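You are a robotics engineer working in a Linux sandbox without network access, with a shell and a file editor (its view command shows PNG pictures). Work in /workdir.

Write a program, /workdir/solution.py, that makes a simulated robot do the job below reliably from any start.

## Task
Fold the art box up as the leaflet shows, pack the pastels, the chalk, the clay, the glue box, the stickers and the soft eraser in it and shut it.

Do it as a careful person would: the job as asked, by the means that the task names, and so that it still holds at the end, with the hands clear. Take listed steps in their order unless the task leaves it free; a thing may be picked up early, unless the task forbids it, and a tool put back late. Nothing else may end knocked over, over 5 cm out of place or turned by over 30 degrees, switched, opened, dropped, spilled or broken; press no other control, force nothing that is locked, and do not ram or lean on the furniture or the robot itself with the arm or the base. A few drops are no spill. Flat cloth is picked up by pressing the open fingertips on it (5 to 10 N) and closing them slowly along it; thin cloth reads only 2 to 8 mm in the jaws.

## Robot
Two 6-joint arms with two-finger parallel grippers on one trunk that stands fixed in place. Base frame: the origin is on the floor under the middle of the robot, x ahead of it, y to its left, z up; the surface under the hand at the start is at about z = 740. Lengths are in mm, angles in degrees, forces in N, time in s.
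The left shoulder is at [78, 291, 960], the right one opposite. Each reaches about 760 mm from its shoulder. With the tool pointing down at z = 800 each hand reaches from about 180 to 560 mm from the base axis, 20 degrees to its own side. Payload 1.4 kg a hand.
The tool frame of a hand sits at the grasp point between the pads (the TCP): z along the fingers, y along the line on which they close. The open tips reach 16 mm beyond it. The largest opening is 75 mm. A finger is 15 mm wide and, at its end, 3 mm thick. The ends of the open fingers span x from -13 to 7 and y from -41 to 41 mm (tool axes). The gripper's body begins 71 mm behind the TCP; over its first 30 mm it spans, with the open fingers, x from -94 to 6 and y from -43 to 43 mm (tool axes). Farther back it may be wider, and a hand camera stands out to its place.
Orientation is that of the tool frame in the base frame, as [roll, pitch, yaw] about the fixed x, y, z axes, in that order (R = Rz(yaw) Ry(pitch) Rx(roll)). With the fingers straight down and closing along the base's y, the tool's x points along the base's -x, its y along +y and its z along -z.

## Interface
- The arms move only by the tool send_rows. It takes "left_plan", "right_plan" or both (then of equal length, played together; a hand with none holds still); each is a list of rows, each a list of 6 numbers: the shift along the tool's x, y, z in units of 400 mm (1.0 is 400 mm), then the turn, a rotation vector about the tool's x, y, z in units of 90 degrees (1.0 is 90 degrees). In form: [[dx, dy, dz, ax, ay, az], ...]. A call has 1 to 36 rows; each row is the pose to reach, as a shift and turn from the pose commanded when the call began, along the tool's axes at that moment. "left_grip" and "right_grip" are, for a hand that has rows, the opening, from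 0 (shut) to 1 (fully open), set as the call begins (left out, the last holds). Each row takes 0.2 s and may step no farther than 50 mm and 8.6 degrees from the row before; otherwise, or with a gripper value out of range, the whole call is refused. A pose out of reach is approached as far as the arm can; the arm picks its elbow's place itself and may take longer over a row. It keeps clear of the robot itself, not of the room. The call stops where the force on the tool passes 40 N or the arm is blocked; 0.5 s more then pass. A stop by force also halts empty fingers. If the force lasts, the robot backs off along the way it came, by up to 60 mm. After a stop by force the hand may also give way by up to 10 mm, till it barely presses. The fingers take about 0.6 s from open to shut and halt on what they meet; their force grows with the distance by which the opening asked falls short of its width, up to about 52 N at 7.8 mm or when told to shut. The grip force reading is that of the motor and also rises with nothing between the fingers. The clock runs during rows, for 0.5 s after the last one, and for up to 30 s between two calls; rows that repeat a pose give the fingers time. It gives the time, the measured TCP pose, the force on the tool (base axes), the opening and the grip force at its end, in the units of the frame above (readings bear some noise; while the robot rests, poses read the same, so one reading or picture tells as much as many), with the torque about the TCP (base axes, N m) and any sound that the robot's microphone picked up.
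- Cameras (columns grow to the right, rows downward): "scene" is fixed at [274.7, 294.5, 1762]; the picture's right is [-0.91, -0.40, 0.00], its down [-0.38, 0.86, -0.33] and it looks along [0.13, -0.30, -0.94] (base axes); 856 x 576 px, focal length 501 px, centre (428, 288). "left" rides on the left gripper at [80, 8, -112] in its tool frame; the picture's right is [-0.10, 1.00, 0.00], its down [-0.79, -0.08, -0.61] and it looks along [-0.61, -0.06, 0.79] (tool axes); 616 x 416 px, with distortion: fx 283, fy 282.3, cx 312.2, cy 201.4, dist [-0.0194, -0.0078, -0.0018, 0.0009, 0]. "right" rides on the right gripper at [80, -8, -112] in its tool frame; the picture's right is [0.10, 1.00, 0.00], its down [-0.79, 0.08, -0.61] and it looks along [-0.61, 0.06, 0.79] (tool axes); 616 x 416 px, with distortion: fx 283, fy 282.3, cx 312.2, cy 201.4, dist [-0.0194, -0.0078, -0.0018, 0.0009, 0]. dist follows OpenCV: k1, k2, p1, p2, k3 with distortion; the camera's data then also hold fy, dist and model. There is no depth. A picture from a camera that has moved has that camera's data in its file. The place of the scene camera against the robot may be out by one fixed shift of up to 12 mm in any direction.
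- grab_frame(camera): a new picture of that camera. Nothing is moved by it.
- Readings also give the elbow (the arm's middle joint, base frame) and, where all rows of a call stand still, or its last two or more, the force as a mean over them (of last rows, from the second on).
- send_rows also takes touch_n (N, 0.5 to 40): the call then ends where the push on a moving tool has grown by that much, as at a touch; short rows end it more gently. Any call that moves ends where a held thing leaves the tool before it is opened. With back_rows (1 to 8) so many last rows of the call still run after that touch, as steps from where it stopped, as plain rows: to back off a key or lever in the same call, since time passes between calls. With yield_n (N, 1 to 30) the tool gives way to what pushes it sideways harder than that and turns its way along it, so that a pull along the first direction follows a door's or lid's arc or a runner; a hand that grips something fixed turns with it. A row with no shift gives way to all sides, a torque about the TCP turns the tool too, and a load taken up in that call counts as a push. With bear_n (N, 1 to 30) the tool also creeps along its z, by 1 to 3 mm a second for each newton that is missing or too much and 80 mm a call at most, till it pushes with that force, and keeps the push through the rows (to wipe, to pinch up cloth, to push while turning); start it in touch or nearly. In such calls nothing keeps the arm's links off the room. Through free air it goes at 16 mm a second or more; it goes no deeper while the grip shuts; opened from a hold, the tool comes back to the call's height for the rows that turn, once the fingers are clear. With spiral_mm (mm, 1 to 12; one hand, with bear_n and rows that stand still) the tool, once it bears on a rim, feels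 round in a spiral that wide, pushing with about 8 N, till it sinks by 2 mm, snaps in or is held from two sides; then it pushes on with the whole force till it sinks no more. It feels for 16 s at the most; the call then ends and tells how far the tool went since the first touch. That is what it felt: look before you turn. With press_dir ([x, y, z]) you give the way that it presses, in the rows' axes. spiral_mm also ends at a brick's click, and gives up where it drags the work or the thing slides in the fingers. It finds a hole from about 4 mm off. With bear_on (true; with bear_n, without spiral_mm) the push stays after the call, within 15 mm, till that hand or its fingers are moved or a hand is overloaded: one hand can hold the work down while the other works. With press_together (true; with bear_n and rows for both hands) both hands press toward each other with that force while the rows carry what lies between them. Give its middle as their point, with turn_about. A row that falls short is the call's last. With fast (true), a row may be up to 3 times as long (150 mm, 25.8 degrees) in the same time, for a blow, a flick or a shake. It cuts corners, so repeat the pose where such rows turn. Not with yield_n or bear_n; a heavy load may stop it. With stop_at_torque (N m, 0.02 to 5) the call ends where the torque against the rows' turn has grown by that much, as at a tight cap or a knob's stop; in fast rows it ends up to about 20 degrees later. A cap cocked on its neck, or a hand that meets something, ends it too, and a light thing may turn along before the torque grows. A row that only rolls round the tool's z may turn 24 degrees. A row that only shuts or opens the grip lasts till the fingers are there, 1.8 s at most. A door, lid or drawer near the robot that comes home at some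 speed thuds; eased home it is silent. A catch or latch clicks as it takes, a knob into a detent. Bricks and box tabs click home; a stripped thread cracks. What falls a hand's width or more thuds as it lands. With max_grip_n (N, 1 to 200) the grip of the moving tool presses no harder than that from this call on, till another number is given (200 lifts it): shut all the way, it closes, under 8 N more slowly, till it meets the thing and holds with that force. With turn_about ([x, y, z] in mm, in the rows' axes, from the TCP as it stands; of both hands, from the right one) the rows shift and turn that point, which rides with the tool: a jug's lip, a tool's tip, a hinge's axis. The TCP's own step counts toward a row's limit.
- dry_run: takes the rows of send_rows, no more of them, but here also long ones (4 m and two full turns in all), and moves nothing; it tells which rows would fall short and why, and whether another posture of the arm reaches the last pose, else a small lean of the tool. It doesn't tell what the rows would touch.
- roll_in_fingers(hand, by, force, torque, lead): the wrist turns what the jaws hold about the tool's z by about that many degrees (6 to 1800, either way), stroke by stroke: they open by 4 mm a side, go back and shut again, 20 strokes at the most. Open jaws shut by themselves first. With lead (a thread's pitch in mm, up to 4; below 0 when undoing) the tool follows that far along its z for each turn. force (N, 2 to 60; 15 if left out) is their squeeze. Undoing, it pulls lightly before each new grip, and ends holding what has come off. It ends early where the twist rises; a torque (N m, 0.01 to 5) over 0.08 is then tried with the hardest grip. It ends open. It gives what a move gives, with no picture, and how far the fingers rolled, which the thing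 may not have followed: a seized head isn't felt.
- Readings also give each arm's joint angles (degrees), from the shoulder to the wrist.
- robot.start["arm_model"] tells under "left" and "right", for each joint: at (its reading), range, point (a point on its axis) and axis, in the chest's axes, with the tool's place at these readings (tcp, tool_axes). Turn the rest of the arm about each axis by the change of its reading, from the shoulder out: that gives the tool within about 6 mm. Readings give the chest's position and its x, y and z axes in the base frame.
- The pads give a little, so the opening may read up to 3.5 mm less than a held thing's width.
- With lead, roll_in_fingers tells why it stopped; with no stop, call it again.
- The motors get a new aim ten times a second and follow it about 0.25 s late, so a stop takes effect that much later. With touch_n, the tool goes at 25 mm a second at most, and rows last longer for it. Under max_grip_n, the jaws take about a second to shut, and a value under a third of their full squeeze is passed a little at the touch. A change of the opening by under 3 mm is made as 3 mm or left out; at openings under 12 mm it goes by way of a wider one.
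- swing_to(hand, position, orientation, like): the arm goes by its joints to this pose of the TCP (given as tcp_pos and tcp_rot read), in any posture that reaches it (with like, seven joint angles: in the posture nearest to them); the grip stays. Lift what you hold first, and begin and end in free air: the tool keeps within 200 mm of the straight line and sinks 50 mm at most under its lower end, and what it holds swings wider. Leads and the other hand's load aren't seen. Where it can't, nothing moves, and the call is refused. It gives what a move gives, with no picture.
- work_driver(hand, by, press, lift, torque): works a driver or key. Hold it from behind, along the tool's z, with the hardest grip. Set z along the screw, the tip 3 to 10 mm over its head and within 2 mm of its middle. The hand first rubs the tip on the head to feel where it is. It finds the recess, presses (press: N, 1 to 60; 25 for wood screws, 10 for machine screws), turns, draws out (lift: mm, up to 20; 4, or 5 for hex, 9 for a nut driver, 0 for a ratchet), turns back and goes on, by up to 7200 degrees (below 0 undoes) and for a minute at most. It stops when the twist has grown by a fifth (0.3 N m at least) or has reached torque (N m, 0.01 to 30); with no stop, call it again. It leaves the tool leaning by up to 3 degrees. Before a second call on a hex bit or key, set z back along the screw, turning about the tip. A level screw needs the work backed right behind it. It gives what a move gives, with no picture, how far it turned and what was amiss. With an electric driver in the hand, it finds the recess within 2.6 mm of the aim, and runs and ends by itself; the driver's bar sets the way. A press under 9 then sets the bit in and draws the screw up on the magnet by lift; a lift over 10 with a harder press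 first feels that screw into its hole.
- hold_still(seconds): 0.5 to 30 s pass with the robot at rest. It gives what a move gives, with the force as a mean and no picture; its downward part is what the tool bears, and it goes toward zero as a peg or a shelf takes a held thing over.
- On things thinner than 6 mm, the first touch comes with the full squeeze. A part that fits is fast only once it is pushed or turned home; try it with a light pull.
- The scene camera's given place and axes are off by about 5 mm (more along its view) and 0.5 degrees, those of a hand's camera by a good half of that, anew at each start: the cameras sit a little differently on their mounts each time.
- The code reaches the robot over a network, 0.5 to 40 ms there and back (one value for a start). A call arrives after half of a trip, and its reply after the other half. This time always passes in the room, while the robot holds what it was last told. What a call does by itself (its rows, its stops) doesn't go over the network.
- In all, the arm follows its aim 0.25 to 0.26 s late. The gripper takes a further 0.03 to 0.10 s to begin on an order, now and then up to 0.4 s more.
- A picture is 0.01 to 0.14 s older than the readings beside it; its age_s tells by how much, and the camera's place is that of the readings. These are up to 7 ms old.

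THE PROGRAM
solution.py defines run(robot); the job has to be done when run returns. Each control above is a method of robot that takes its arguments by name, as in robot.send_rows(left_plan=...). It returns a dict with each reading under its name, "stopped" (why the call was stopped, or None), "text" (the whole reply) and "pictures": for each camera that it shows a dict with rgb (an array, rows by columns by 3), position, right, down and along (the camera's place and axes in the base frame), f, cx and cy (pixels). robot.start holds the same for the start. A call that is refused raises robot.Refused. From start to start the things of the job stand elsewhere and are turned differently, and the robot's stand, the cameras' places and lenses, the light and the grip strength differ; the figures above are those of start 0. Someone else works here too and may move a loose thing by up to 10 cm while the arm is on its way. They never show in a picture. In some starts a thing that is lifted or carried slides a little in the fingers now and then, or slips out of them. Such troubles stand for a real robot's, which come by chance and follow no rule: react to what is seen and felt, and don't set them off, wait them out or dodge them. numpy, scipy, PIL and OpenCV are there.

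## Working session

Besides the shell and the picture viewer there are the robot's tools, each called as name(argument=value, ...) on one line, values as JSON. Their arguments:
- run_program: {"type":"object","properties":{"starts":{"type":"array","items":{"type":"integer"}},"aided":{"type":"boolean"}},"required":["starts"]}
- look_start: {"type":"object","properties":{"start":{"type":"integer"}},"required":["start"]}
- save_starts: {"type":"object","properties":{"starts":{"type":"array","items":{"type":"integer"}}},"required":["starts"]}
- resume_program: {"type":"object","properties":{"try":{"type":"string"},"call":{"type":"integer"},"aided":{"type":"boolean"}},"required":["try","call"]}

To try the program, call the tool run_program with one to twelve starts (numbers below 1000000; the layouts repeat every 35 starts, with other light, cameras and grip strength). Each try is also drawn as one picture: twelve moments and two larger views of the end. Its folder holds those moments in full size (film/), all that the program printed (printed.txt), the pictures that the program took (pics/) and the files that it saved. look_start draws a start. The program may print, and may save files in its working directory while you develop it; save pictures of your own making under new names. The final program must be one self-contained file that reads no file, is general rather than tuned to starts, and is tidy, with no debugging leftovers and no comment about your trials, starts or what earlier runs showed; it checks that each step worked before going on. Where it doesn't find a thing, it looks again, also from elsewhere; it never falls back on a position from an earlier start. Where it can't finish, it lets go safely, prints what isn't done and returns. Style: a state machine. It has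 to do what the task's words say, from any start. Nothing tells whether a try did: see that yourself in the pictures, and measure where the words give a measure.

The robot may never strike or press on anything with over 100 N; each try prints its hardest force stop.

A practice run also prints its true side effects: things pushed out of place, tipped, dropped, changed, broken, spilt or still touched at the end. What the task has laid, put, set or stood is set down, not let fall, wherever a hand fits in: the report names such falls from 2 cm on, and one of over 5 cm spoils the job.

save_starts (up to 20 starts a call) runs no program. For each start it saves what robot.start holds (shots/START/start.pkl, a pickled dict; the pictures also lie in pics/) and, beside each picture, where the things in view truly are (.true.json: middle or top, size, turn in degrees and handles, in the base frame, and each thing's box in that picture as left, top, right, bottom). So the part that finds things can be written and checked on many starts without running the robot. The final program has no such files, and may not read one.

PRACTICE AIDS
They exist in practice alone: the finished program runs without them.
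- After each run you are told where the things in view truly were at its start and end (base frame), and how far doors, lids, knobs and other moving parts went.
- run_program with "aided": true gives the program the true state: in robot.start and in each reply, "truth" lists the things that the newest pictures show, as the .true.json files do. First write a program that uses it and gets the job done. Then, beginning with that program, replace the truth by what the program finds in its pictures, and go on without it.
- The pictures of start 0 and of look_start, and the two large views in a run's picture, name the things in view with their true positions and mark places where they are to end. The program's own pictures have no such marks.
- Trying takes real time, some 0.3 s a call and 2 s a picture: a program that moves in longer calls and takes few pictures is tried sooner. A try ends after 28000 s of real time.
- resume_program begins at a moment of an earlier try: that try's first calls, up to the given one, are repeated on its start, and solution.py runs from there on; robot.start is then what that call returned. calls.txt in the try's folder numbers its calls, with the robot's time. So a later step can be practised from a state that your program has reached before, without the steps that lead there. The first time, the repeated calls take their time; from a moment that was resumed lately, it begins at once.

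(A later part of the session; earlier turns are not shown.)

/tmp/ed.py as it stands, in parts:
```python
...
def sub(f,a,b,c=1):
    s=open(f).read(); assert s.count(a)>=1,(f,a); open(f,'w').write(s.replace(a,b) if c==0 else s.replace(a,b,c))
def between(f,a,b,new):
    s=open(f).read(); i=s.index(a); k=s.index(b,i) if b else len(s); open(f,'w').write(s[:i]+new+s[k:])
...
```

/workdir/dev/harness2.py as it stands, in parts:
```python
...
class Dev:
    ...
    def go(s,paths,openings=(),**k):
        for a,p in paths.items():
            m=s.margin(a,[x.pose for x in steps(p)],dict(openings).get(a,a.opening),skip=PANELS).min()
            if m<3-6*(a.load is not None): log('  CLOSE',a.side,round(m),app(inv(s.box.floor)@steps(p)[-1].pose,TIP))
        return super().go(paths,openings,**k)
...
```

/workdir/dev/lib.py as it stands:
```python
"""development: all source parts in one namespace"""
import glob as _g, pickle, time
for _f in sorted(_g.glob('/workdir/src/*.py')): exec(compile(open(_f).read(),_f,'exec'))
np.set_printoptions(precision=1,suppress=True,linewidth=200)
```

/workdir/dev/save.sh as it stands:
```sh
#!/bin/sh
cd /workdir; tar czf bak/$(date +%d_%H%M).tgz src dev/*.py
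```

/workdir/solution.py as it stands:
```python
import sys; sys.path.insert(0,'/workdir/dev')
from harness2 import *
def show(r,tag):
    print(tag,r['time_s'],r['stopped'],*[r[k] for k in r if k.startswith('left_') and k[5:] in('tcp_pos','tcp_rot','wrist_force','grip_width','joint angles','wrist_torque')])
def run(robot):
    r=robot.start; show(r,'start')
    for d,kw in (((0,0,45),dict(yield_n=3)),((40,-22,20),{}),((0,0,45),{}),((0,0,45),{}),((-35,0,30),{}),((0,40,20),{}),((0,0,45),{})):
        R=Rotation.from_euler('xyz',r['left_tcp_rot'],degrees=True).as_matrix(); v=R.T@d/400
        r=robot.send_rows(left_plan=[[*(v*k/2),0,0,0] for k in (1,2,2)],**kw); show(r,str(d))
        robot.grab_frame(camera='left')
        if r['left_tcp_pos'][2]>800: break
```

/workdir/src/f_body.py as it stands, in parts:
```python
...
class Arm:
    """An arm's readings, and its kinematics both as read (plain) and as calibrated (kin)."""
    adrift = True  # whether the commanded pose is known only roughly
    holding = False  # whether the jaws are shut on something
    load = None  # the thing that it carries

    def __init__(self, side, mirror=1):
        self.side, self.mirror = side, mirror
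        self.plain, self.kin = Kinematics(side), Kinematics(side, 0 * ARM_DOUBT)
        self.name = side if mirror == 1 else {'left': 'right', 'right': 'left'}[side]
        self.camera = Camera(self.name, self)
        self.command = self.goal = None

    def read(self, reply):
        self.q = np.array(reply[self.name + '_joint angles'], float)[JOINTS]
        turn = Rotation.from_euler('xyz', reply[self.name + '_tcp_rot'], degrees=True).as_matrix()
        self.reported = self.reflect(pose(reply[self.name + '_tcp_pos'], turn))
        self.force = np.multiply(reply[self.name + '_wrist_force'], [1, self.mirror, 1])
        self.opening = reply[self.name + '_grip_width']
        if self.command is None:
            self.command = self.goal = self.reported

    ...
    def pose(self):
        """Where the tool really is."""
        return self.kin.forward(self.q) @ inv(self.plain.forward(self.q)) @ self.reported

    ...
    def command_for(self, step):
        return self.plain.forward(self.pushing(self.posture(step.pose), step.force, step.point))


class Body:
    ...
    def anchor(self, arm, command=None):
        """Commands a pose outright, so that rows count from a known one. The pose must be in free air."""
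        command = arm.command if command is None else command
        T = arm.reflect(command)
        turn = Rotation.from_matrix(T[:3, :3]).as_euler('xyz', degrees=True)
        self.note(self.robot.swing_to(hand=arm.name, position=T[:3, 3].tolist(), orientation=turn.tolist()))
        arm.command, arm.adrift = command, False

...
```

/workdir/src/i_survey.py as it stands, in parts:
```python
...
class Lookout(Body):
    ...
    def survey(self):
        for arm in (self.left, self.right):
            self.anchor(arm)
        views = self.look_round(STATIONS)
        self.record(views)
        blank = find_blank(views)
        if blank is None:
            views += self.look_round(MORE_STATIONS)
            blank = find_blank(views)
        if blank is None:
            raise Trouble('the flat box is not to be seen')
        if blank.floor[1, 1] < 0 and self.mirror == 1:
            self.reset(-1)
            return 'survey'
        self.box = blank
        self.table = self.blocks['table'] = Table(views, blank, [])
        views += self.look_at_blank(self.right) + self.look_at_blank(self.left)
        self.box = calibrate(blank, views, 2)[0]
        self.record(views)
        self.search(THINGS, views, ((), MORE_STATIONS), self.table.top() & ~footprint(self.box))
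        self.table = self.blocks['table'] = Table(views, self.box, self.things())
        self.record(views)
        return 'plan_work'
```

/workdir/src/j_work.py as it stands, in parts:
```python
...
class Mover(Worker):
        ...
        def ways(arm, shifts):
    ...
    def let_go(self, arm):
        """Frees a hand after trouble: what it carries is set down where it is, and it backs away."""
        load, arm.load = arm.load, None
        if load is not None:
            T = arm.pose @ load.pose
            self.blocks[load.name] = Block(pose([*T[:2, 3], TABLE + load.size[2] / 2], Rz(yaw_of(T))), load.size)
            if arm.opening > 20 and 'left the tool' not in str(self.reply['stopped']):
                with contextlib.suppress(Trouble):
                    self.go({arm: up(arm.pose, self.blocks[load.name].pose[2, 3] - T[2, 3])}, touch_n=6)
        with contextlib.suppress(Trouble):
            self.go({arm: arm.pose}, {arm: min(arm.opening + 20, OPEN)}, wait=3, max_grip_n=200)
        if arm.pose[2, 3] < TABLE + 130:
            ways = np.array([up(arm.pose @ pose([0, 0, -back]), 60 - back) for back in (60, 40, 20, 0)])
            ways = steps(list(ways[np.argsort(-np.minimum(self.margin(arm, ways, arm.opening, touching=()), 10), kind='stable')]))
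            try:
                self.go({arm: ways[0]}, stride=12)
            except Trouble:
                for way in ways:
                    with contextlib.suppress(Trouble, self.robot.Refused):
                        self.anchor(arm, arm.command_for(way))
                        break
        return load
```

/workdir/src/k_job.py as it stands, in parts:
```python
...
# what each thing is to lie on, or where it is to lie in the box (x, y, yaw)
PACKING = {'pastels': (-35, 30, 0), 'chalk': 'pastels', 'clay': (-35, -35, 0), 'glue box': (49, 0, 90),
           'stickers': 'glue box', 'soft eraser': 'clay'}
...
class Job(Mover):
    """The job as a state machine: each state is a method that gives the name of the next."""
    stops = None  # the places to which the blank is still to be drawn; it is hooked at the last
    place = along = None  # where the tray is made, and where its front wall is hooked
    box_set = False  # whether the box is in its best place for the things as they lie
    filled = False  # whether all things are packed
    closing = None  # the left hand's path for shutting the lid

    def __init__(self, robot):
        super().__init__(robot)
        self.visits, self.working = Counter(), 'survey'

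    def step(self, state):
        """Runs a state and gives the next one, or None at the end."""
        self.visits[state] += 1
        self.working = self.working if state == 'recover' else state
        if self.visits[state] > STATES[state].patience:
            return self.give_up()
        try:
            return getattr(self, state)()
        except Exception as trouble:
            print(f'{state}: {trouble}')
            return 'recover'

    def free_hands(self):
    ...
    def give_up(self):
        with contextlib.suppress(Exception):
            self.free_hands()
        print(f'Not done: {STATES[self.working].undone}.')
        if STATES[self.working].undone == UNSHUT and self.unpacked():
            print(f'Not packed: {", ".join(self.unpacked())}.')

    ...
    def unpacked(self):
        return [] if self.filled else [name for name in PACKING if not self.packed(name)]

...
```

```bash
cd /workdir; cp bak/solution_116.py solution.py; grep -n "^THINGS" -A12 src/*.py | cut -c1-200; grep -c "^recover:" runs/1[01]*_start*/printed.txt | grep -v ":0"; grep -n "FRONT_HOLD =" -B2 -A3 src/h_moves.py; grep -n "def clamp_step" -A10 src/h_moves.py; grep -n "def grasps" -A28 src/h_moves.py; cat dev/ed.py; cat dev/build.py
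```

```text
src/e_where.py:8:THINGS = {
src/e_where.py-9-    'pastels': Thing((92, 54, 17), (0.08, 0.8)),
src/e_where.py-10-    'glue box': Thing((72, 40, 20), (-0.85, 0.29)),
src/e_where.py-11-    'stickers': Thing((50, 50, 20), (-0.03, -0.74)),
src/e_where.py-12-    'chalk': Thing((85, 36, 21), (-0.62, 0.7)),
src/e_where.py-13-    'clay': Thing((75, 30, 18), (0.36, -0.36)),
src/e_where.py-14-    'soft eraser': Thing((60, 26, 16), (0.3, 0.45)),
src/e_where.py-15-}
src/e_where.py-16-
src/e_where.py-17-
src/e_where.py-18-def from_above(views, images, height=0):
src/e_where.py-19-    """For each cell of the table: the images' mean value there, and how many of the views see it."""
src/e_where.py-20-    total = seen = 0
runs/116_start3122/printed.txt:20
4-
5-FRONT_GRIP = aim(DOWN, [-1, 0, 0])
6:FRONT_HOLD = tip_at([0, -83.2, 18], FRONT_GRIP)
7-REST = {'left': pose([330, 300, 960], FRONT_GRIP), 'right': pose([330, -300, 960], FRONT_GRIP)}
8-
9-
161:def clamp_step(depth, lean=0, force=0, y=-83.2):
162-    """The jaws that deep over the doubled front wall, leaning about its top."""
163-    point = (0, 0, TIP[2] - depth)
164-    return Step(tip_at([0, y, 53], Rx(lean) @ FRONT_GRIP, point), (0, 0, -force), point)
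165-
166-
167-FOLD_OPENING, FOLD_ENTRY = 44, 45
168-FLAP_GRIPS = [pinch(32, v, slant, camera) for v, slant in ((-50, -40), (0, -20), (0, 0), (0, 20), (50, 40)) for camera in (1, -1)]
169-
170-
171-def course(box, farthest, rest, floor=None):
293:def grasps(size):
294-    """The ways to grip a lying thing from above."""
295-    found = []
296-    for turn, pitch, roll in itertools.product((0, 90, 180, 270), (0, -12, 12, -24, 24, -34, 34, -43, 43), (0, -7, 7, -14, 14)):
297-        width = size[1 - turn // 90 % 2]
298-        if width < 62 and width * abs(sin(roll)) < size[2] - 7:
299-            point = 0, 0, 3 + 7 * abs(sin(pitch)) + width / 2 * abs(sin(roll)) - size[2] / 2
300-            worth = -abs(pitch) / 5 - abs(roll) / 2 - (width - size[1]) / 8
301-            found.append(Grasp(worth, tip_at(point, hand_down(turn, pitch, roll)), tip_at(point, hand_down(turn, pitch)), width))
302-    return found
303-
304-
305-# How the fingers may stand on something: their lean away from the shoulder, the hand's spin and the lean's bearing.
306-# At a great lean only the fingers' flat side grips.
307-STANCES = [(pitch, 0, 0) for pitch in (0, -15, 18, 32)] + list(itertools.product([41], (0, 90, -90), [0]))
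308-ALL_STANCES = [(pitch, spin, turn) for pitch in (-50, -42, -30, -15, 0, 18, 32, 42, 50, 60) for spin in (0, 20, -20, 50, -50, 70, -70, 90, -90)
309-               for turn in (0, 15, -15, 30, -30, 45, -45, 60, -60) if abs(pitch) < 45 or abs(spin) == 90]
310-
311-
312-def stretch(arm, points):
313-    """How much nearer to an arm's shoulder or farther from it points lie than is best for it."""
314-    return np.abs(np.linalg.norm((points - arm.kin.base)[..., :2], axis=-1) - 420)
315-
316-
317-def pokes(arm, points, pitch, spin, turn):
318-    """The shut fingers on each of some points, in one stance; they touch with their lower edge."""
319-    headings = [bearing(point - arm.kin.base) + turn for point in points]
320-    return np.array([tip_at(point + Rz(heading) @ [6 * sin(pitch), 0, 4 * abs(sin(pitch))], hand_down(heading, pitch, 0, spin))
321-                     for point, heading in zip(points, headings)])
import re,os
os.chdir('/workdir')
def sub(f,a,b,c=1):
    s=open(f).read(); assert s.count(a)>=1,(f,a); open(f,'w').write(s.replace(a,b) if c==0 else s.replace(a,b,c))
def between(f,a,b,new):
    s=open(f).read(); i=s.index(a); k=s.index(b,i) if b else len(s); open(f,'w').write(s[:i]+new+s[k:])
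A,B,C,D,ET,EW,F,H,I,W,K=['src/'+n+'.py' for n in 'a_math b_arm c_box d_view e_track e_where f_body h_moves i_survey j_work k_job'.split()]
"""writes the self-contained program: build.py [path]"""
import glob,re,sys,ast
s=''.join(open(f).read() for f in sorted(glob.glob('/workdir/src/*.py')))
s=''.join(l for l in s.splitlines(True) if not re.match(r'\s*\[?self\.(log|rep|record|found)\(',l))
import wrapl; s,left=wrapl.wrap_lines(s); print(*left,sep='\n')
ast.parse(s); assert 'self.log' not in s and 'self.rep(' not in s
open(sys.argv[1] if len(sys.argv)>1 else '/workdir/solution.py','w').write(s); print(s.count('\n'),'lines')
```

```bash
cd /workdir/dev; python3 - <<'E'
from ed import *
sub(K,"'pastels': (-35, 30, 0), 'chalk': 'pastels', 'clay': (-35, -35, 0)","'pastels': (-35, 32, 0), 'chalk': 'pastels', 'clay': (-43, -33, 0)")
sub(K,"""        print(f'Not done: {STATES[self.working].undone}.')
        if STATES[self.working].undone == UNSHUT and self.unpacked():
""","""        undone = UNSHUT if self.filled else STATES[self.working].undone
        print(f'Not done: {undone}.')
        if undone == UNSHUT and self.unpacked():
""")
sub(K,"""        self.visits, self.working = Counter(), 'survey'
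""","""        self.visits, self.working, self.troubles = Counter(), 'survey', 0
""")
sub(K,"""        if self.visits[state] > STATES[state].patience:
            return self.give_up()
        try:
            return getattr(self, state)()
        except Exception as trouble:
            print(f'{state}: {trouble}')
            return 'recover'
""","""        if self.visits[state] > STATES[state].patience or self.troubles > 4:
            return self.give_up()
        try:
            following, self.troubles = getattr(self, state)(), 0
        except Exception as trouble:
            print(f'{state}: {trouble}')
            following, self.troubles = 'recover', self.troubles + 1
        return following
""")
sub(K,"""    closing = None  # the left hand's path for shutting the lid
""","""    closing = None  # the left hand's path for shutting the lid
    troubles = 0  # how many states in a row have ended in trouble
""")
sub(K,"self.visits, self.working, self.troubles = Counter(), 'survey', 0","self.visits, self.working = Counter(), 'survey'")
sub(F,"""    load = None  # the thing that it carries
""","""    load = None  # the thing that it carries
    origin = None  # the pose in free air from which it set to work
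""")
sub(F,"self.command = self.goal = self.reported","self.command = self.goal = self.origin = self.reported")
sub(F,"""                self.anchor(arm)
            return
""","""                self.anchor(arm)
            arm.origin = goal
            return
""")
between(W,"""            try:
                self.go({arm: ways[0]}, stride=12)""",None,"""            retreat = [up(arm.origin, min(arm.pose[2, 3] + 20 - arm.origin[2, 3], 0)), arm.origin]
            for path in (ways[0], retreat):
                with contextlib.suppress(Trouble):
                    self.go({arm: path}, stride=12)
                    return load
            for way in ways:
                with contextlib.suppress(Trouble, self.robot.Refused):
                    self.anchor(arm, arm.command_for(way))
                    break
        return load
""")
E
tail -32 ../src/j_work.py; cat stress.py | head -40; grep -h "^[a-z_]*:" ../runs/1[01]*_start*/printed.txt | cut -c1-90 | sort | uniq -c | sort -rn | head -30
```

```text
                if min(box.room(Block(T, block.size).outline() * [1, 1, 0] + [0, 0, TABLE], 0).min() for box in boxes) > 25:
                    found += [(-18 - gap(T, block.pose)[0] / 60, T @ pose(R=Rz(yaw))) for yaw in (0, 180)]
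        return found

    def park(self, name, boxes):
        if not self.move_thing(name, self.free_spots(name, boxes)):
            raise Trouble(f'the {name} cannot be moved to a better place')

    def let_go(self, arm):
        """Frees a hand after trouble: what it carries is set down where it is, and it backs away."""
        load, arm.load = arm.load, None
        if load is not None:
            T = arm.pose @ load.pose
            self.blocks[load.name] = Block(pose([*T[:2, 3], TABLE + load.size[2] / 2], Rz(yaw_of(T))), load.size)
            if arm.opening > 20 and 'left the tool' not in str(self.reply['stopped']):
                with contextlib.suppress(Trouble):
                    self.go({arm: up(arm.pose, self.blocks[load.name].pose[2, 3] - T[2, 3])}, touch_n=6)
        with contextlib.suppress(Trouble):
            self.go({arm: arm.pose}, {arm: min(arm.opening + 20, OPEN)}, wait=3, max_grip_n=200)
        if arm.pose[2, 3] < TABLE + 130:
            ways = np.array([up(arm.pose @ pose([0, 0, -back]), 60 - back) for back in (60, 40, 20, 0)])
            ways = steps(list(ways[np.argsort(-np.minimum(self.margin(arm, ways, arm.opening, touching=()), 10), kind='stable')]))
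            retreat = [up(arm.origin, min(arm.pose[2, 3] + 20 - arm.origin[2, 3], 0)), arm.origin]
            for path in (ways[0], retreat):
                with contextlib.suppress(Trouble):
                    self.go({arm: path}, stride=12)
                    return load
            for way in ways:
                with contextlib.suppress(Trouble, self.robot.Refused):
                    self.anchor(arm, arm.command_for(way))
                    break
        return load
"""stress.py stop seeds [layouts]: mock runs in which the box lands off its place as it does in the simulator"""
from mk2 import *
import harness2,multiprocessing,io
import lib; lib.print=lambda *a:None
class Noisy(MockJob):
    def jog(s,mean,sd):
        d=np.array(mean)+s.rng.normal(0,1,3)*sd; F=s.box.floor
        s.box=s.box.but(pose([*F[:2,3]+d[:2],TABLE+CARD/2+s.rng.normal(0.4,.4)],Rz(yaw_of(F)+d[2])))
    def drag_box(s,floors,poses,force):
        a=s.box.floor; super().drag_box(floors,poses,force); b=s.box.floor; g=gap(a,b)
        far=max(g[0],g[1]*4.9); part=np.clip(1.22-s.rng.uniform(6,12)/max(far,1),0.3,s.rng.uniform(.9,1.1))
        s.box=s.box.but(blend(a,b,part)); s.jog((0,0,0),np.array([1,1,.25])*min(.5+far/30,4))
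    def carry_blank(s):
        r=super().carry_blank(); s.jog((-1.5,0,0),(2.5,2,.7)); s.box=s.box.but(near=57); return r
    def raise_sides(s):
        r=super().raise_sides()
        if r=='raise_sides': s.jog((-2.3,0,0),(1,.7,.2))
        return r
    def fold(s,arm,panel,ways,dwell=0):
        super().fold(arm,panel,ways,dwell)
        if 'ear' in panel:
            end=(s.box.angles[panel]-16)*2; s.box=s.box.but(**{panel:86 if end>135 else end/2+1}); s.jog((-.5,0,0),(.6,.6,.2)); log('end',round(end))
    def present(s,place):
        super().present(place); s.jog((0,0,0),(4,4,1.5))
def one(a):
    n,seed=a
    harness2.LOG[0]=io.StringIO(); j=Noisy.__new__(Noisy); j.__dict__.update(pickle.load(open(f'/tmp/fake/{n}.pkl','rb'))); j.robot=Count(Mock(),0); j.visits=Counter(); j.draws=Counter(); j.working='survey'; state='plan_work'; t=time.process_time()
    j.rng=np.random.default_rng(n*100+seed)
    for arm in (j.left,j.right):
        arm.kin=Kinematics(arm.side,j.rng.normal(0,1,11)*[.2,.25,.25,2,1.4,2,.5,1,.6,.1,.15]); arm.q=arm.kin.inverse(arm.goal)[0]; arm.reported=arm.plain.forward(arm.q)
    bad=''
    try:
        while state and state!=sys.argv[1]:
            j.visits[state]+=1; j.working=state; log(f'[{state}]')
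            if j.visits[state]>STATES[state].patience: bad='PATIENCE '+state; break
            state=getattr(j,state)()
    except Trouble as e: bad=f'FAIL {state}: {e}'
    except Exception: bad='CRASH '+traceback.format_exc()[-500:]
    L=[l.strip() for l in harness2.LOG[0].getvalue().split('\n') if l and not l.startswith('  ') and not l.startswith('CARRY')]
    if bad: pickle.dump(dict(d={k:v for k,v in j.__dict__.items() if k not in('robot','views','see')},state=state),open(f'/tmp/bad_{n}_{seed}.pkl','wb'))
     15 recover: an arm was stopped in row 3 (left hand): the force on the tool passed its limit a
     14 front_ears: the right hand cannot reach its work
      6 fold_flap: the left hand cannot reach its work
      5 recover: an arm was stopped in row 4 (left hand): the force on the tool passed its limit a
      4 lock_front: the inner wall has not rolled over
      3 right_grasp_force: 0.1
      3 back_ears: a move fell short
      2 right_grip_width: 0.0
      2 left_grip_width: 8.5
      1 right_wrist_force: [0.3, -0.2, 0.5]
      1 right_wrist_force: [-1.2, -2.0, 0.6]
      1 right_tcp_rot: [124.6, -1.7, 170.6]
      1 right_tcp_rot: [119.9, -1.7, 170.2]
      1 right_tcp_pos: [352.2, -39.1, 873.8]
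      1 right_tcp_pos: [320.2, -240.5, 795.6]
      1 right_grasp_force: 0.0
      1 right_elbow: [190.0, -229.0, 1191.0]
      1 right_elbow: [139.1, -299.1, 1217.0]
      1 raise_front: an arm was stopped in row 28 (left hand): the force on the tool passed its li
      1 plan_work: an arm was stopped in row 5 (left hand): the held thing left the tool; the comm
      1 pack: the clay is not to be seen
      1 pack: an arm was stopped in row 7 (left hand): the held thing left the tool; the commanded
      1 pack: an arm was stopped in row 5 (right hand): the held thing left the tool; the commande
      1 pack: an arm was stopped in row 5 (left hand): the held thing left the tool; the commanded
      1 pack: an arm was stopped in row 5 (left hand): the force on the tool passed its limit at 4
      1 pack: an arm was stopped in row 29 (right hand): the held thing left the tool; the command
      1 pack: an arm was stopped in row 16 (left hand): the held thing left the tool; the commande
      1 p_width: 75.0
      1 left_wrist_force: [-0.6, 0.5, 0.2]
      1 left_wrist_force: [-0.4, -0.2, 0.1]
```

```bash
cd /workdir/dev; python3 - <<'E'
from ed import *
between(W,"""            retreat = [up(arm.origin""",None,"""            try:
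                self.go({arm: ways[0]}, stride=12)
            except NoWay:
                for way in ways:
                    with contextlib.suppress(Trouble, self.robot.Refused):
                        self.anchor(arm, arm.command_for(way))
                        break
            except Trouble:  # the hand is caught, so it goes back the way it came
                with contextlib.suppress(Trouble):
                    self.go({arm: [up(arm.origin, min(arm.pose[2, 3] + 20 - arm.origin[2, 3], 0)), arm.origin]}, stride=12)
        return load
""")
E
cd ..; nproc; time timeout 400 python3 dev/stress.py - 0-0 14 15 16 17 18 19 20 21 22 23 24 25 2>&1 | tail -20 | cut -c1-260
```

```text
2
real	0m0.661s
user	0m0.711s
sys	0m0.103s
```

```bash
cd /workdir; tail -12 dev/stress.py; ls /tmp/fake | tr '\n' ' '; time timeout 300 python3 dev/stress.py - 0-1 7 11 18 22 2>&1 | tail -20 | cut -c1-300
```

```text
            j.visits[state]+=1; j.working=state; log(f'[{state}]')
            if j.visits[state]>STATES[state].patience: bad='PATIENCE '+state; break
            state=getattr(j,state)()
    except Trouble as e: bad=f'FAIL {state}: {e}'
    except Exception: bad='CRASH '+traceback.format_exc()[-500:]
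    L=[l.strip() for l in harness2.LOG[0].getvalue().split('\n') if l and not l.startswith('  ') and not l.startswith('CARRY')]
    if bad: pickle.dump(dict(d={k:v for k,v in j.__dict__.items() if k not in('robot','views','see')},state=state),open(f'/tmp/bad_{n}_{seed}.pkl','wb'))
    return f'{n}/{seed} ({time.process_time()-t:.0f}s) {bad or "ok"} drags {j.visits["drag_blank"]} ears {j.visits["front_ears"]} '+(' '.join(L) if bad else ' '.join(l for l in L if l.startswith(('work','end'))))
if __name__=='__main__':
    s0,s1=map(int,sys.argv[2].split('-'))
    with multiprocessing.Pool(2) as p:
        for r in p.imap(one,[(n,s) for s in range(s0,s1) for n in [int(a) for a in sys.argv[3:]] or range(35)]): print(r,flush=True)
0.pkl 1.pkl 10.pkl 107.pkl 11.pkl 12.pkl 13.pkl 14.pkl 15.pkl 16.pkl 17.pkl 18.pkl 19.pkl 2.pkl 20.pkl 21.pkl 22.pkl 23.pkl 24.pkl 25.pkl 26.pkl 27.pkl 28.pkl 29.pkl 3.pkl 30.pkl 31.pkl 32.pkl 33.pkl 34.pkl 4.pkl 5.pkl 6.pkl 7.pkl 8.pkl 9.pkl pack1.pkl 7/0 (71s) ok drags 5 ears 4 work [ 400. -178.] -5 [(296, -291, -36), (383, -161, -5)] {'clay'} [] 0 end 146 end 100 end 146 end 110 end 152
11/0 (66s) ok drags 2 ears 4 work [415. -66.] -20 [(415, -66, -20)] set() [] 30 end 146 end 85 end 146 end 110 end 152
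18/0 (68s) ok drags 2 ears 4 work [400.  -2.] -15 [(388, -2, -5)] set() [] 0 end 146 end 85 end 146 end 110 end 152
22/0 (84s) ok drags 2 ears 4 work [400. -82.] -15 [(400, -82, -15)] {'clay'} ['clay'] 0 end 146 end 85 end 146 end 110 end 152
real	2m40.366s
user	4m45.850s
sys	0m3.547s
```

```bash
cd /workdir/dev; python3 build.py; cd ..; cp solution.py bak/solution_122.py; sh dev/save.sh >/dev/null 2>&1; python3 -m pyflakes solution.py 2>&1 | head; diff bak/solution_116.py solution.py | grep -c '^[<>]'
```

```text
3026 lines
python3.13: No module named pyflakes
25
```

run_program(starts=[3094,3095,3096,3097,3098,3099,3100,3101,3102,3103,3104,3105])

```text
start 3094: the program ran to its end; ended at 844 s after 467 calls; force stops 0; side effects: none; picture: runs/122_start3094/film.png
truly, at the start (base frame, mm): art box middle [403.0, -8.0, 741.0], turned 13.0 degrees; pastels middle [376.0, 423.0, 748.0], turned -135.0 degrees; art box inside top [402.0, -6.0, 743.0], turned 13.0 degrees; chalk middle [529.0, 366.0, 750.0], turned 22.0 degrees; clay middle [485.0, 473.0, 749.0], turned 177.0 degrees; glue box middle [393.0, -315.0, 750.0], turned -177.0 degrees; stickers middle [608.0, -388.0, 750.0], turned 114.0 degrees; soft eraser middle [532.0, -308.0, 748.0], turned -16.0 degrees; art box lid middle [354.0, 208.0, 741.0], turned to -0.0 degrees (shut 90.0, open 0.0); art box back wall middle [378.0, 102.0, 741.0], turned to -0.0 degrees (shut 90.0, open 0.0); art box left lid wing middle [238.0, 185.0, 741.0], turned to 0.0 degrees (shut 90.0, open 0.0); art box left side middle [278.0, -36.0, 741.0], turned to 0.0 degrees (shut 90.0, open 0.0); art box lid flap middle [331.0, 309.0, 741.0], turned to 0.0 degrees (shut 90.0, open 0.0); art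 box right lid wing middle [468.0, 237.0, 741.0], turned to 0.0 degrees (shut 90.0, open 0.0); art box left front ear middle [303.0, -146.0, 741.0], turned to -0.0 degrees (shut 90.0, open 0.0); art box left back ear middle [253.0, 73.0, 741.0], turned to 0.0 degrees (shut 90.0, open 0.0)
truly, at the end (base frame, mm): art box middle [376.0, -39.0, 741.0], turned 9.0 degrees; art box wall top middle [390.0, -121.0, 795.0], turned to 87.4 degrees (shut 90.0, open 0.0); art box front wall middle [390.0, -125.0, 768.0], turned to 89.5 degrees (shut 90.0, open 0.0); art box inner wall middle [389.0, -117.0, 769.0], turned to 91.8 degrees (shut 90.0, open 0.0); art box lid flap middle [388.0, -113.0, 769.0], turned to 86.4 degrees (shut 90.0, open 0.0); art box back wall middle [362.0, 48.0, 768.0], turned to 87.7 degrees (shut 90.0, open 0.0); art box left side middle [276.0, -55.0, 768.0], turned to 89.8 degrees (shut 90.0, open 0.0); art box left lid wing middle [279.0, -51.0, 772.0], turned to 88.1 degrees (shut 90.0, open 0.0); art box lid middle [375.0, -32.0, 793.0], turned to 93.4 degrees (shut 90.0, open 0.0); art box right lid wing middle [471.0, -19.0, 772.0], turned to 91.5 degrees (shut 90.0, open 0.0); art box right side middle [476.0, -22.0, 768.0], turned to 89.7 degrees (shut 90.0, open 0.0)
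truly, parts that move: art box lid turns from 90 (shut) to 0 (open) degrees: -0 at the start, -0.9 to 94.6 on the way, 93.4 at the end; art box back wall turns from 90 (shut) to 0 (open) degrees: -0 at the start, -0.5 to 90.5 on the way, 87.7 at the end; art box left lid wing turns from 90 (shut) to 0 (open) degrees: 0 at the start, 0 to 149.5 on the way, 88.1 at the end; art box left side turns from 90 (shut) to 0 (open) degrees: 0 at the start, -0.1 to 160.8 on the way, 89.8 at the end; art box lid flap turns from 90 (shut) to 0 (open) degrees: 0 at the start, -1.2 to 148.8 on the way, 86.4 at the end; art box right lid wing turns from 90 (shut) to 0 (open) degrees: 0 at the start, 0 to 155.9 on the way, 91.5 at the end; art box left front ear turns from 90 (shut) to 0 (open) degrees: -0 at the start, -77 to 144.8 on the way, 89.6 at the end; art box left back ear turns from 90 (shut) to 0 (open) degrees: 0 at the start, -77 to 172 on the way, 90.3 at the end
The box is folded up, packed and shut.

start 3095: the program ran to its end; ended at 921 s after 518 calls; force stops 0; side effects: none; picture: runs/122_start3095/film.png
truly, at the start (base frame, mm): art box middle [398.0, -75.0, 741.0], turned 10.0 degrees; pastels middle [432.0, 431.0, 748.0], turned -141.0 degrees; art box inside top [398.0, -73.0, 743.0], turned 10.0 degrees; chalk middle [446.0, 319.0, 750.0], turned -176.0 degrees; clay middle [551.0, 182.0, 749.0], turned 129.0 degrees; glue box middle [322.0, -381.0, 750.0], turned 33.0 degrees; stickers middle [505.0, -386.0, 750.0], turned 54.0 degrees; soft eraser middle [516.0, -298.0, 748.0], turned 26.0 degrees; art box left lid wing middle [244.0, 126.0, 741.0], turned to 0.0 degrees (shut 90.0, open 0.0); art box lid middle [361.0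, 143.0, 741.0], turned to -0.0 degrees (shut 90.0, open 0.0); art box front wall middle [418.0, -187.0, 741.0], turned to -0.0 degrees (shut 90.0, open 0.0); art box left front ear middle [291.0, -208.0, 741.0], turned to -0.0 degrees (shut 90.0, open 0.0); art box wall top middle [423.0, -216.0, 741.0], turned to -0.0 degrees (shut 90.0, open 0.0); art box inner wall middle [428.0, -245.0, 741.0], turned to -0.0 degrees (shut 90.0, open 0.0); art box left side middle [272.0, -97.0, 741.0], turned to 0.0 degrees (shut 90.0, open 0.0); art box back wall middle [379.0, 37.0, 741.0], turned to -0.0 degrees (shut 90.0, open 0.0)
truly, at the end (base frame, mm): art box wall top middle [388.0, -115.0, 795.0], turned to 86.6 degrees (shut 90.0, open 0.0); art box front wall middle [389.0, -119.0, 768.0], turned to 89.5 degrees (shut 90.0, open 0.0); art box inner wall middle [388.0, -112.0, 769.0], turned to 92.6 degrees (shut 90.0, open 0.0); art box lid flap middle [387.0, -107.0, 766.0], turned to 85.3 degrees (shut 90.0, open 0.0); art box back wall middle [361.0, 53.0, 768.0], turned to 87.8 degrees (shut 90.0, open 0.0); art box left side middle [275.0, -49.0, 768.0], turned to 89.7 degrees (shut 90.0, open 0.0); art box left lid wing middle [279.0, -44.0, 770.0], turned to 91.0 degrees (shut 90.0, open 0.0); art box lid middle [374.0, -26.0, 791.0], turned to 94.5 degrees (shut 90.0, open 0.0); art box right lid wing middle [469.0, -13.0, 770.0], turned to 91.5 degrees (shut 90.0, open 0.0); art box right side middle [475.0, -17.0, 768.0], turned to 89.7 degrees (shut 90.0, open 0.0)
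truly, parts that move: art box left lid wing turns from 90 (shut) to 0 (open) degrees: 0 at the start, -0.5 to 155.1 on the way, 91 at the end; art box lid turns from 90 (shut) to 0 (open) degrees: -0 at the start, -1 to 94.6 on the way, 94.5 at the end; art box front wall turns from 90 (shut) to 0 (open) degrees: -0 at the start, -0 to 90.5 on the way, 89.5 at the end; art box left front ear turns from 90 (shut) to 0 (open) degrees: -0 at the start, -77.3 to 144.3 on the way, 89.6 at the end; art box wall top turns from 90 (shut) to 0 (open) degrees: -0 at the start, -0 to 98 on the way, 86.6 at the end; art box inner wall turns from 90 (shut) to 0 (open) degrees: -0 at the start, -0 to 119.8 on the way, 92.6 at the end; art box left side turns from 90 (shut) to 0 (open) degrees: 0 at the start, -0.3 to 160.9 on the way, 89.7 at the end; art box back wall turns from 90 (shut) to 0 (open) degrees: -0 at the start, -2 to 90.5 on the way, 87.8 at the end
The box is folded up, packed and shut.

start 3096: the program ran to its end; ended at 1213 s after 672 calls; force stops 0; side effects: none; picture: runs/122_start3096/film.png
truly, at the start (base frame, mm): art box middle [413.0, -116.0, 741.0], turned 26.0 degrees; pastels middle [370.0, 312.0, 748.0], turned -41.0 degrees; art box inside top [413.0, -114.0, 743.0], turned 26.0 degrees; chalk middle [500.0, 343.0, 750.0], turned 82.0 degrees; clay middle [652.0, 404.0, 749.0], turned -50.0 degrees; glue box middle [652.0, -415.0, 750.0], turned 164.0 degrees; stickers middle [485.0, -396.0, 750.0], turned 83.0 degrees; soft eraser middle [301.0, -321.0, 748.0], turned 56.0 degrees; art box left side middle [298.0, -172.0, 741.0], turned to 0.0 degrees (shut 90.0, open 0.0); art box left front ear middle [347.0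, -273.0, 741.0], turned to -0.0 degrees (shut 90.0, open 0.0); art box lid middle [317.0, 83.0, 741.0], turned to -0.0 degrees (shut 90.0, open 0.0); art box front wall middle [463.0, -218.0, 741.0], turned to -0.0 degrees (shut 90.0, open 0.0); art box lid flap middle [272.0, 177.0, 741.0], turned to 0.0 degrees (shut 90.0, open 0.0); art box wall top middle [476.0, -244.0, 741.0], turned to -0.0 degrees (shut 90.0, open 0.0); art box left back ear middle [249.0, -70.0, 741.0], turned to 0.0 degrees (shut 90.0, open 0.0); art box right lid wing middle [421.0, 138.0, 741.0], turned to 0.0 degrees (shut 90.0, open 0.0)
truly, at the end (base frame, mm): art box inside top [370.0, -29.0, 743.0], turned 1.0 degrees; art box wall top middle [372.0, -115.0, 795.0], turned to 85.0 degrees (shut 90.0, open 0.0); art box front wall middle [372.0, -118.0, 768.0], turned to 89.5 degrees (shut 90.0, open 0.0); art box inner wall middle [372.0, -111.0, 769.0], turned to 94.7 degrees (shut 90.0, open 0.0); art box lid flap middle [372.0, -106.0, 766.0], turned to 84.6 degrees (shut 90.0, open 0.0); art box back wall middle [369.0, 57.0, 768.0], turned to 87.8 degrees (shut 90.0, open 0.0); art box lid middle [370.0, -24.0, 791.0], turned to 94.6 degrees (shut 90.0, open 0.0); art box left side middle [269.0, -33.0, 768.0], turned to 89.7 degrees (shut 90.0, open 0.0); art box left lid wing middle [274.0, -28.0, 770.0], turned to 90.9 degrees (shut 90.0, open 0.0); art box right side middle [472.0, -29.0, 768.0], turned to 89.7 degrees (shut 90.0, open 0.0); art box right lid wing middle [467.0, -25.0, 770.0], turned to 91.2 degrees (shut 90.0, open 0.0)
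truly, parts that move: art box left side turns from 90 (shut) to 0 (open) degrees: 0 at the start, 0 to 161.2 on the way, 89.7 at the end; art box left front ear turns from 90 (shut) to 0 (open) degrees: -0 at the start, -78.3 to 144.9 on the way, 89.6 at the end; art box lid turns from 90 (shut) to 0 (open) degrees: -0 at the start, -2.2 to 94.6 on the way, 94.6 at the end; art box front wall turns from 90 (shut) to 0 (open) degrees: -0 at the start, -0 to 90.5 on the way, 89.5 at the end; art box lid flap turns from 90 (shut) to 0 (open) degrees: 0 at the start, -2.2 to 148.6 on the way, 84.6 at the end; art box wall top turns from 90 (shut) to 0 (open) degrees: -0 at the start, -0 to 97.4 on the way, 85 at the end; art box left back ear turns from 90 (shut) to 0 (open) degrees: 0 at the start, -78.3 to 172 on the way, 89 at the end; art box right lid wing turns from 90 (shut) to 0 (open) degrees: 0 at the start, -0.2 to 155.3 on the way, 91.2 at the end
pack: an arm was stopped in row 6 (left hand): the held thing left the tool; the commanded pose is now the measured one
raise_lid: the flap is not in the jaws
The box is folded up, packed and shut.

start 3097: the program ran to its end; ended at 917 s after 504 calls; force stops 0; side effects: none; picture: runs/122_start3097/film.png
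truly, at the start (base frame, mm): art box middle [388.0, -19.0, 741.0], turned 33.0 degrees; pastels middle [285.0, 435.0, 748.0], turned 178.0 degrees; art box inside top [387.0, -18.0, 743.0], turned 33.0 degrees; chalk middle [553.0, 328.0, 750.0], turned 92.0 degrees; clay middle [459.0, 424.0, 749.0], turned 20.0 degrees; glue box middle [310.0, -338.0, 750.0], turned 4.0 degrees; stickers middle [481.0, -402.0, 750.0], turned 2.0 degrees; soft eraser middle [403.0, -310.0, 748.0], turned 119.0 degrees; art box back wall middle [326.0, 76.0, 741.0], turned to -0.0 degrees (shut 90.0, open 0.0); art box lid middle [267.0, 167.0, 741.0], turned to -0.0 degrees (shut 90.0, open 0.0); art box right back ear middle [434.0, 145.0, 741.0], turned to 0.0 degrees (shut 90.0, open 0.0); art box right lid wing middle [364.0, 234.0, 741.0], turned to 0.0 degrees (shut 90.0, open 0.0); art box left side middle [280.0, -89.0, 741.0], turned to 0.0 degrees (shut 90.0, open 0.0); art box left back ear middle [219.0, 6.0, 741.0], turned to 0.0 degrees (shut 90.0, open 0.0); art box left lid wing middle [167.0, 105.0, 741.0], turned to 0.0 degrees (shut 90.0, open 0.0); art box lid flap middle [211.0, 253.0, 741.0], turned to 0.0 degrees (shut 90.0, open 0.0)
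truly, at the end (base frame, mm): art box middle [372.0, -41.0, 741.0], turned 10.0 degrees; art box wall top middle [387.0, -123.0, 795.0], turned to 88.4 degrees (shut 90.0, open 0.0); art box front wall middle [387.0, -127.0, 768.0], turned to 89.5 degrees (shut 90.0, open 0.0); art box inner wall middle [386.0, -120.0, 769.0], turned to 90.8 degrees (shut 90.0, open 0.0); art box lid flap middle [385.0, -115.0, 770.0], turned to 86.7 degrees (shut 90.0, open 0.0); art box left side middle [272.0, -59.0, 768.0], turned to 89.8 degrees (shut 90.0, open 0.0); art box left lid wing middle [275.0, -54.0, 773.0], turned to 88.1 degrees (shut 90.0, open 0.0); art box lid middle [371.0, -34.0, 793.0], turned to 93.1 degrees (shut 90.0, open 0.0); art box back wall middle [356.0, 45.0, 768.0], turned to 87.6 degrees (shut 90.0, open 0.0); art box right lid wing middle [467.0, -20.0, 773.0], turned to 88.3 degrees (shut 90.0, open 0.0); art box right side middle [472.0, -23.0, 768.0], turned to 89.7 degrees (shut 90.0, open 0.0); art kit leaflet middle [721.0, -125.0, 873.0], turned -107.0 degrees
truly, parts that move: art box back wall turns from 90 (shut) to 0 (open) degrees: -0 at the start, -0.3 to 90.5 on the way, 87.6 at the end; art box lid turns from 90 (shut) to 0 (open) degrees: -0 at the start, -0.9 to 94.6 on the way, 93.1 at the end; art box right back ear turns from 90 (shut) to 0 (open) degrees: 0 at the start, -75.4 to 172 on the way, 90.1 at the end; art box right lid wing turns from 90 (shut) to 0 (open) degrees: 0 at the start, -0.9 to 150.6 on the way, 88.3 at the end; art box left side turns from 90 (shut) to 0 (open) degrees: 0 at the start, 0 to 161 on the way, 89.8 at the end; art box left back ear turns from 90 (shut) to 0 (open) degrees: 0 at the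 start, -77.8 to 172 on the way, 90.1 at the end; art box left lid wing turns from 90 (shut) to 0 (open) degrees: 0 at the start, 0 to 149.9 on the way, 88.1 at the end; art box lid flap turns from 90 (shut) to 0 (open) degrees: 0 at the start, -0.1 to 149.4 on the way, 86.7 at the end
The box is folded up, packed and shut.

start 3098: the program ran to its end; ended at 924 s after 515 calls; force stops 0; side effects: none; picture: runs/122_start3098/film.png
truly, at the start (base frame, mm): art box middle [391.0, 58.0, 741.0], turned 0.0 degrees; pastels middle [464.0, 501.0, 748.0], turned 71.0 degrees; art box inside top [391.0, 59.0, 743.0], turned 0.0 degrees; chalk middle [658.0, 325.0, 750.0], turned -161.0 degrees; clay middle [620.0, 460.0, 749.0], turned 82.0 degrees; glue box middle [668.0, -281.0, 750.0], turned -37.0 degrees; stickers middle [513.0, -237.0, 750.0], turned -68.0 degrees; soft eraser middle [329.0, -288.0, 748.0], turned -168.0 degrees; art box left front ear middle [263.0, -55.0, 741.0], turned to -0.0 degrees (shut 90.0, open 0.0); art box wall top middle [391.0, -85.0, 741.0], turned to -0.0 degrees (shut 90.0, open 0.0); art box front wall middle [391.0, -56.0, 741.0], turned to -0.0 degrees (shut 90.0, open 0.0); art box inner wall middle [391.0, -115.0, 741.0], turned to -0.0 degrees (shut 90.0, open 0.0); art box left side middle [263.0, 58.0, 741.0], turned to 0.0 degrees (shut 90.0, open 0.0); art box right front ear middle [519.0, -55.0, 741.0], turned to -0.0 degrees (shut 90.0, open 0.0); art box right side middle [519.0, 58.0, 741.0], turned to 0.0 degrees (shut 90.0, open 0.0); art box lid flap middle [391.0, 382.0, 741.0], turned to 0.0 degrees (shut 90.0, open 0.0)
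truly, at the end (base frame, mm): art box wall top middle [391.0, -118.0, 795.0], turned to 89.1 degrees (shut 90.0, open 0.0); art box front wall middle [392.0, -121.0, 768.0], turned to 89.5 degrees (shut 90.0, open 0.0); art box inner wall middle [390.0, -114.0, 769.0], turned to 90.2 degrees (shut 90.0, open 0.0); art box lid flap middle [390.0, -109.0, 768.0], turned to 85.9 degrees (shut 90.0, open 0.0); art box back wall middle [362.0, 51.0, 768.0], turned to 87.7 degrees (shut 90.0, open 0.0); art box left side middle [277.0, -53.0, 768.0], turned to 89.7 degrees (shut 90.0, open 0.0); art box left lid wing middle [280.0, -48.0, 772.0], turned to 88.1 degrees (shut 90.0, open 0.0); art box lid middle [376.0, -28.0, 792.0], turned to 93.9 degrees (shut 90.0, open 0.0); art box right lid wing middle [472.0, -15.0, 771.0], turned to 88.4 degrees (shut 90.0, open 0.0); art box right side middle [477.0, -18.0, 768.0], turned to 89.7 degrees (shut 90.0, open 0.0)
truly, parts that move: art box left front ear turns from 90 (shut) to 0 (open) degrees: -0 at the start, -77.9 to 145.1 on the way, 89.6 at the end; art box wall top turns from 90 (shut) to 0 (open) degrees: -0 at the start, -0 to 97.4 on the way, 89.1 at the end; art box front wall turns from 90 (shut) to 0 (open) degrees: -0 at the start, -0 to 90.5 on the way, 89.5 at the end; art box inner wall turns from 90 (shut) to 0 (open) degrees: -0 at the start, -0 to 120.8 on the way, 90.2 at the end; art box left side turns from 90 (shut) to 0 (open) degrees: 0 at the start, 0 to 161 on the way, 89.7 at the end; art box right front ear turns from 90 (shut) to 0 (open) degrees: -0 at the start, -76.3 to 145.6 on the way, 89.6 at the end; art box right side turns from 90 (shut) to 0 (open) degrees: 0 at the start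, 0 to 160.7 on the way, 89.7 at the end; art box lid flap turns from 90 (shut) to 0 (open) degrees: 0 at the start, -0.6 to 149 on the way, 85.9 at the end
The box is folded up, packed and shut.

start 3099: the program ran to its end; ended at 965 s after 524 calls; force stops 0; side effects: none; picture: runs/122_start3099/film.png
truly, at the start (base frame, mm): art box middle [503.0, -105.0, 741.0], turned -13.0 degrees; pastels middle [371.0, 359.0, 748.0], turned 46.0 degrees; art box inside top [503.0, -103.0, 743.0], turned -13.0 degrees; chalk middle [490.0, 315.0, 750.0], turned -165.0 degrees; clay middle [389.0, 228.0, 749.0], turned 109.0 degrees; glue box middle [514.0, -483.0, 750.0], turned -155.0 degrees; stickers middle [756.0, -469.0, 750.0], turned -60.0 degrees; soft eraser middle [618.0, -385.0, 748.0], turned 51.0 degrees; art box left back ear middle [404.0, 34.0, 741.0], turned to 0.0 degrees (shut 90.0, open 0.0); art box left lid wing middle [439.0, 140.0, 741.0], turned to 0.0 degrees (shut 90.0, open 0.0); art box left side middle [378.0, -76.0, 741.0], turned to 0.0 degrees (shut 90.0, open 0.0); art box back wall middle [528.0, 5.0, 741.0], turned to -0.0 degrees (shut 90.0, open 0.0); art box lid middle [553.0, 111.0, 741.0], turned to 0.0 degrees (shut 90.0, open 0.0); art box left front ear middle [353.0, -186.0, 741.0], turned to -0.0 degrees (shut 90.0, open 0.0); art box lid flap middle [576.0, 211.0, 741.0], turned to 0.0 degrees (shut 90.0, open 0.0); art box inner wall middle [464.0, -273.0, 741.0], turned to -0.0 degrees (shut 90.0, open 0.0)
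truly, at the end (base frame, mm): art box middle [399.0, -63.0, 741.0], turned 9.0 degrees; art box wall top middle [412.0, -145.0, 795.0], turned to 89.9 degrees (shut 90.0, open 0.0); art box front wall middle [413.0, -149.0, 768.0], turned to 89.5 degrees (shut 90.0, open 0.0); art box inner wall middle [412.0, -142.0, 768.0], turned to 89.3 degrees (shut 90.0, open 0.0); art box lid flap middle [411.0, -137.0, 769.0], turned to 86.2 degrees (shut 90.0, open 0.0); art box left side middle [298.0, -79.0, 768.0], turned to 89.7 degrees (shut 90.0, open 0.0); art box left lid wing middle [303.0, -74.0, 772.0], turned to 90.7 degrees (shut 90.0, open 0.0); art box lid middle [398.0, -56.0, 793.0], turned to 93.6 degrees (shut 90.0, open 0.0); art box back wall middle [385.0, 24.0, 768.0], turned to 87.7 degrees (shut 90.0, open 0.0); art box right lid wing middle [493.0, -44.0, 772.0], turned to 91.7 degrees (shut 90.0, open 0.0); art box right side middle [499.0, -47.0, 768.0], turned to 89.9 degrees (shut 90.0, open 0.0)
truly, parts that move: art box left back ear turns from 90 (shut) to 0 (open) degrees: 0 at the start, -77.4 to 172 on the way, 89.5 at the end; art box left lid wing turns from 90 (shut) to 0 (open) degrees: 0 at the start, -0.1 to 154.1 on the way, 90.7 at the end; art box left side turns from 90 (shut) to 0 (open) degrees: 0 at the start, -0.4 to 160.9 on the way, 89.7 at the end; art box back wall turns from 90 (shut) to 0 (open) degrees: -0 at the start, -2.1 to 90.5 on the way, 87.7 at the end; art box lid turns from 90 (shut) to 0 (open) degrees: 0 at the start, -1.1 to 94.3 on the way, 93.6 at the end; art box left front ear turns from 90 (shut) to 0 (open) degrees: -0 at the start, -77.4 to 144.9 on the way, 89.6 at the end; art box lid flap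 turns from 90 (shut) to 0 (open) degrees: 0 at the start, 0 to 148.8 on the way, 86.2 at the end; art box inner wall turns from 90 (shut) to 0 (open) degrees: -0 at the start, -0 to 120 on the way, 89.3 at the end
The box is folded up, packed and shut.

start 3100: the program ran to its end; ended at 921 s after 483 calls; force stops 0; side effects: none; picture: runs/122_start3100/film.png
truly, at the start (base frame, mm): art box middle [421.0, -136.0, 741.0], turned -25.0 degrees; pastels middle [622.0, 241.0, 748.0], turned 16.0 degrees; art box inside top [422.0, -134.0, 743.0], turned -25.0 degrees; chalk middle [446.0, 326.0, 750.0], turned 128.0 degrees; clay middle [467.0, 427.0, 749.0], turned 37.0 degrees; glue box middle [300.0, -379.0, 750.0], turned 158.0 degrees; stickers middle [565.0, -382.0, 750.0], turned -81.0 degrees; soft eraser middle [365.0, -464.0, 748.0], turned 33.0 degrees; art box front wall middle [374.0, -238.0, 741.0], turned to -0.0 degrees (shut 90.0, open 0.0); art box wall top middle [361.0, -266.0, 741.0], turned to -0.0 degrees (shut 90.0, open 0.0); art box left front ear middle [258.0, -184.0, 741.0], turned to -0.0 degrees (shut 90.0, open 0.0); art box inner wall middle [349.0, -292.0, 741.0], turned to -0.0 degrees (shut 90.0, open 0.0); art box left side middle [305.0, -82.0, 741.0], turned to 0.0 degrees (shut 90.0, open 0.0); art box right front ear middle [491.0, -291.0, 741.0], turned to -0.0 degrees (shut 90.0, open 0.0); art box right side middle [538.0, -189.0, 741.0], turned to 0.0 degrees (shut 90.0, open 0.0); art box back wall middle [469.0, -33.0, 741.0], turned to -0.0 degrees (shut 90.0, open 0.0)
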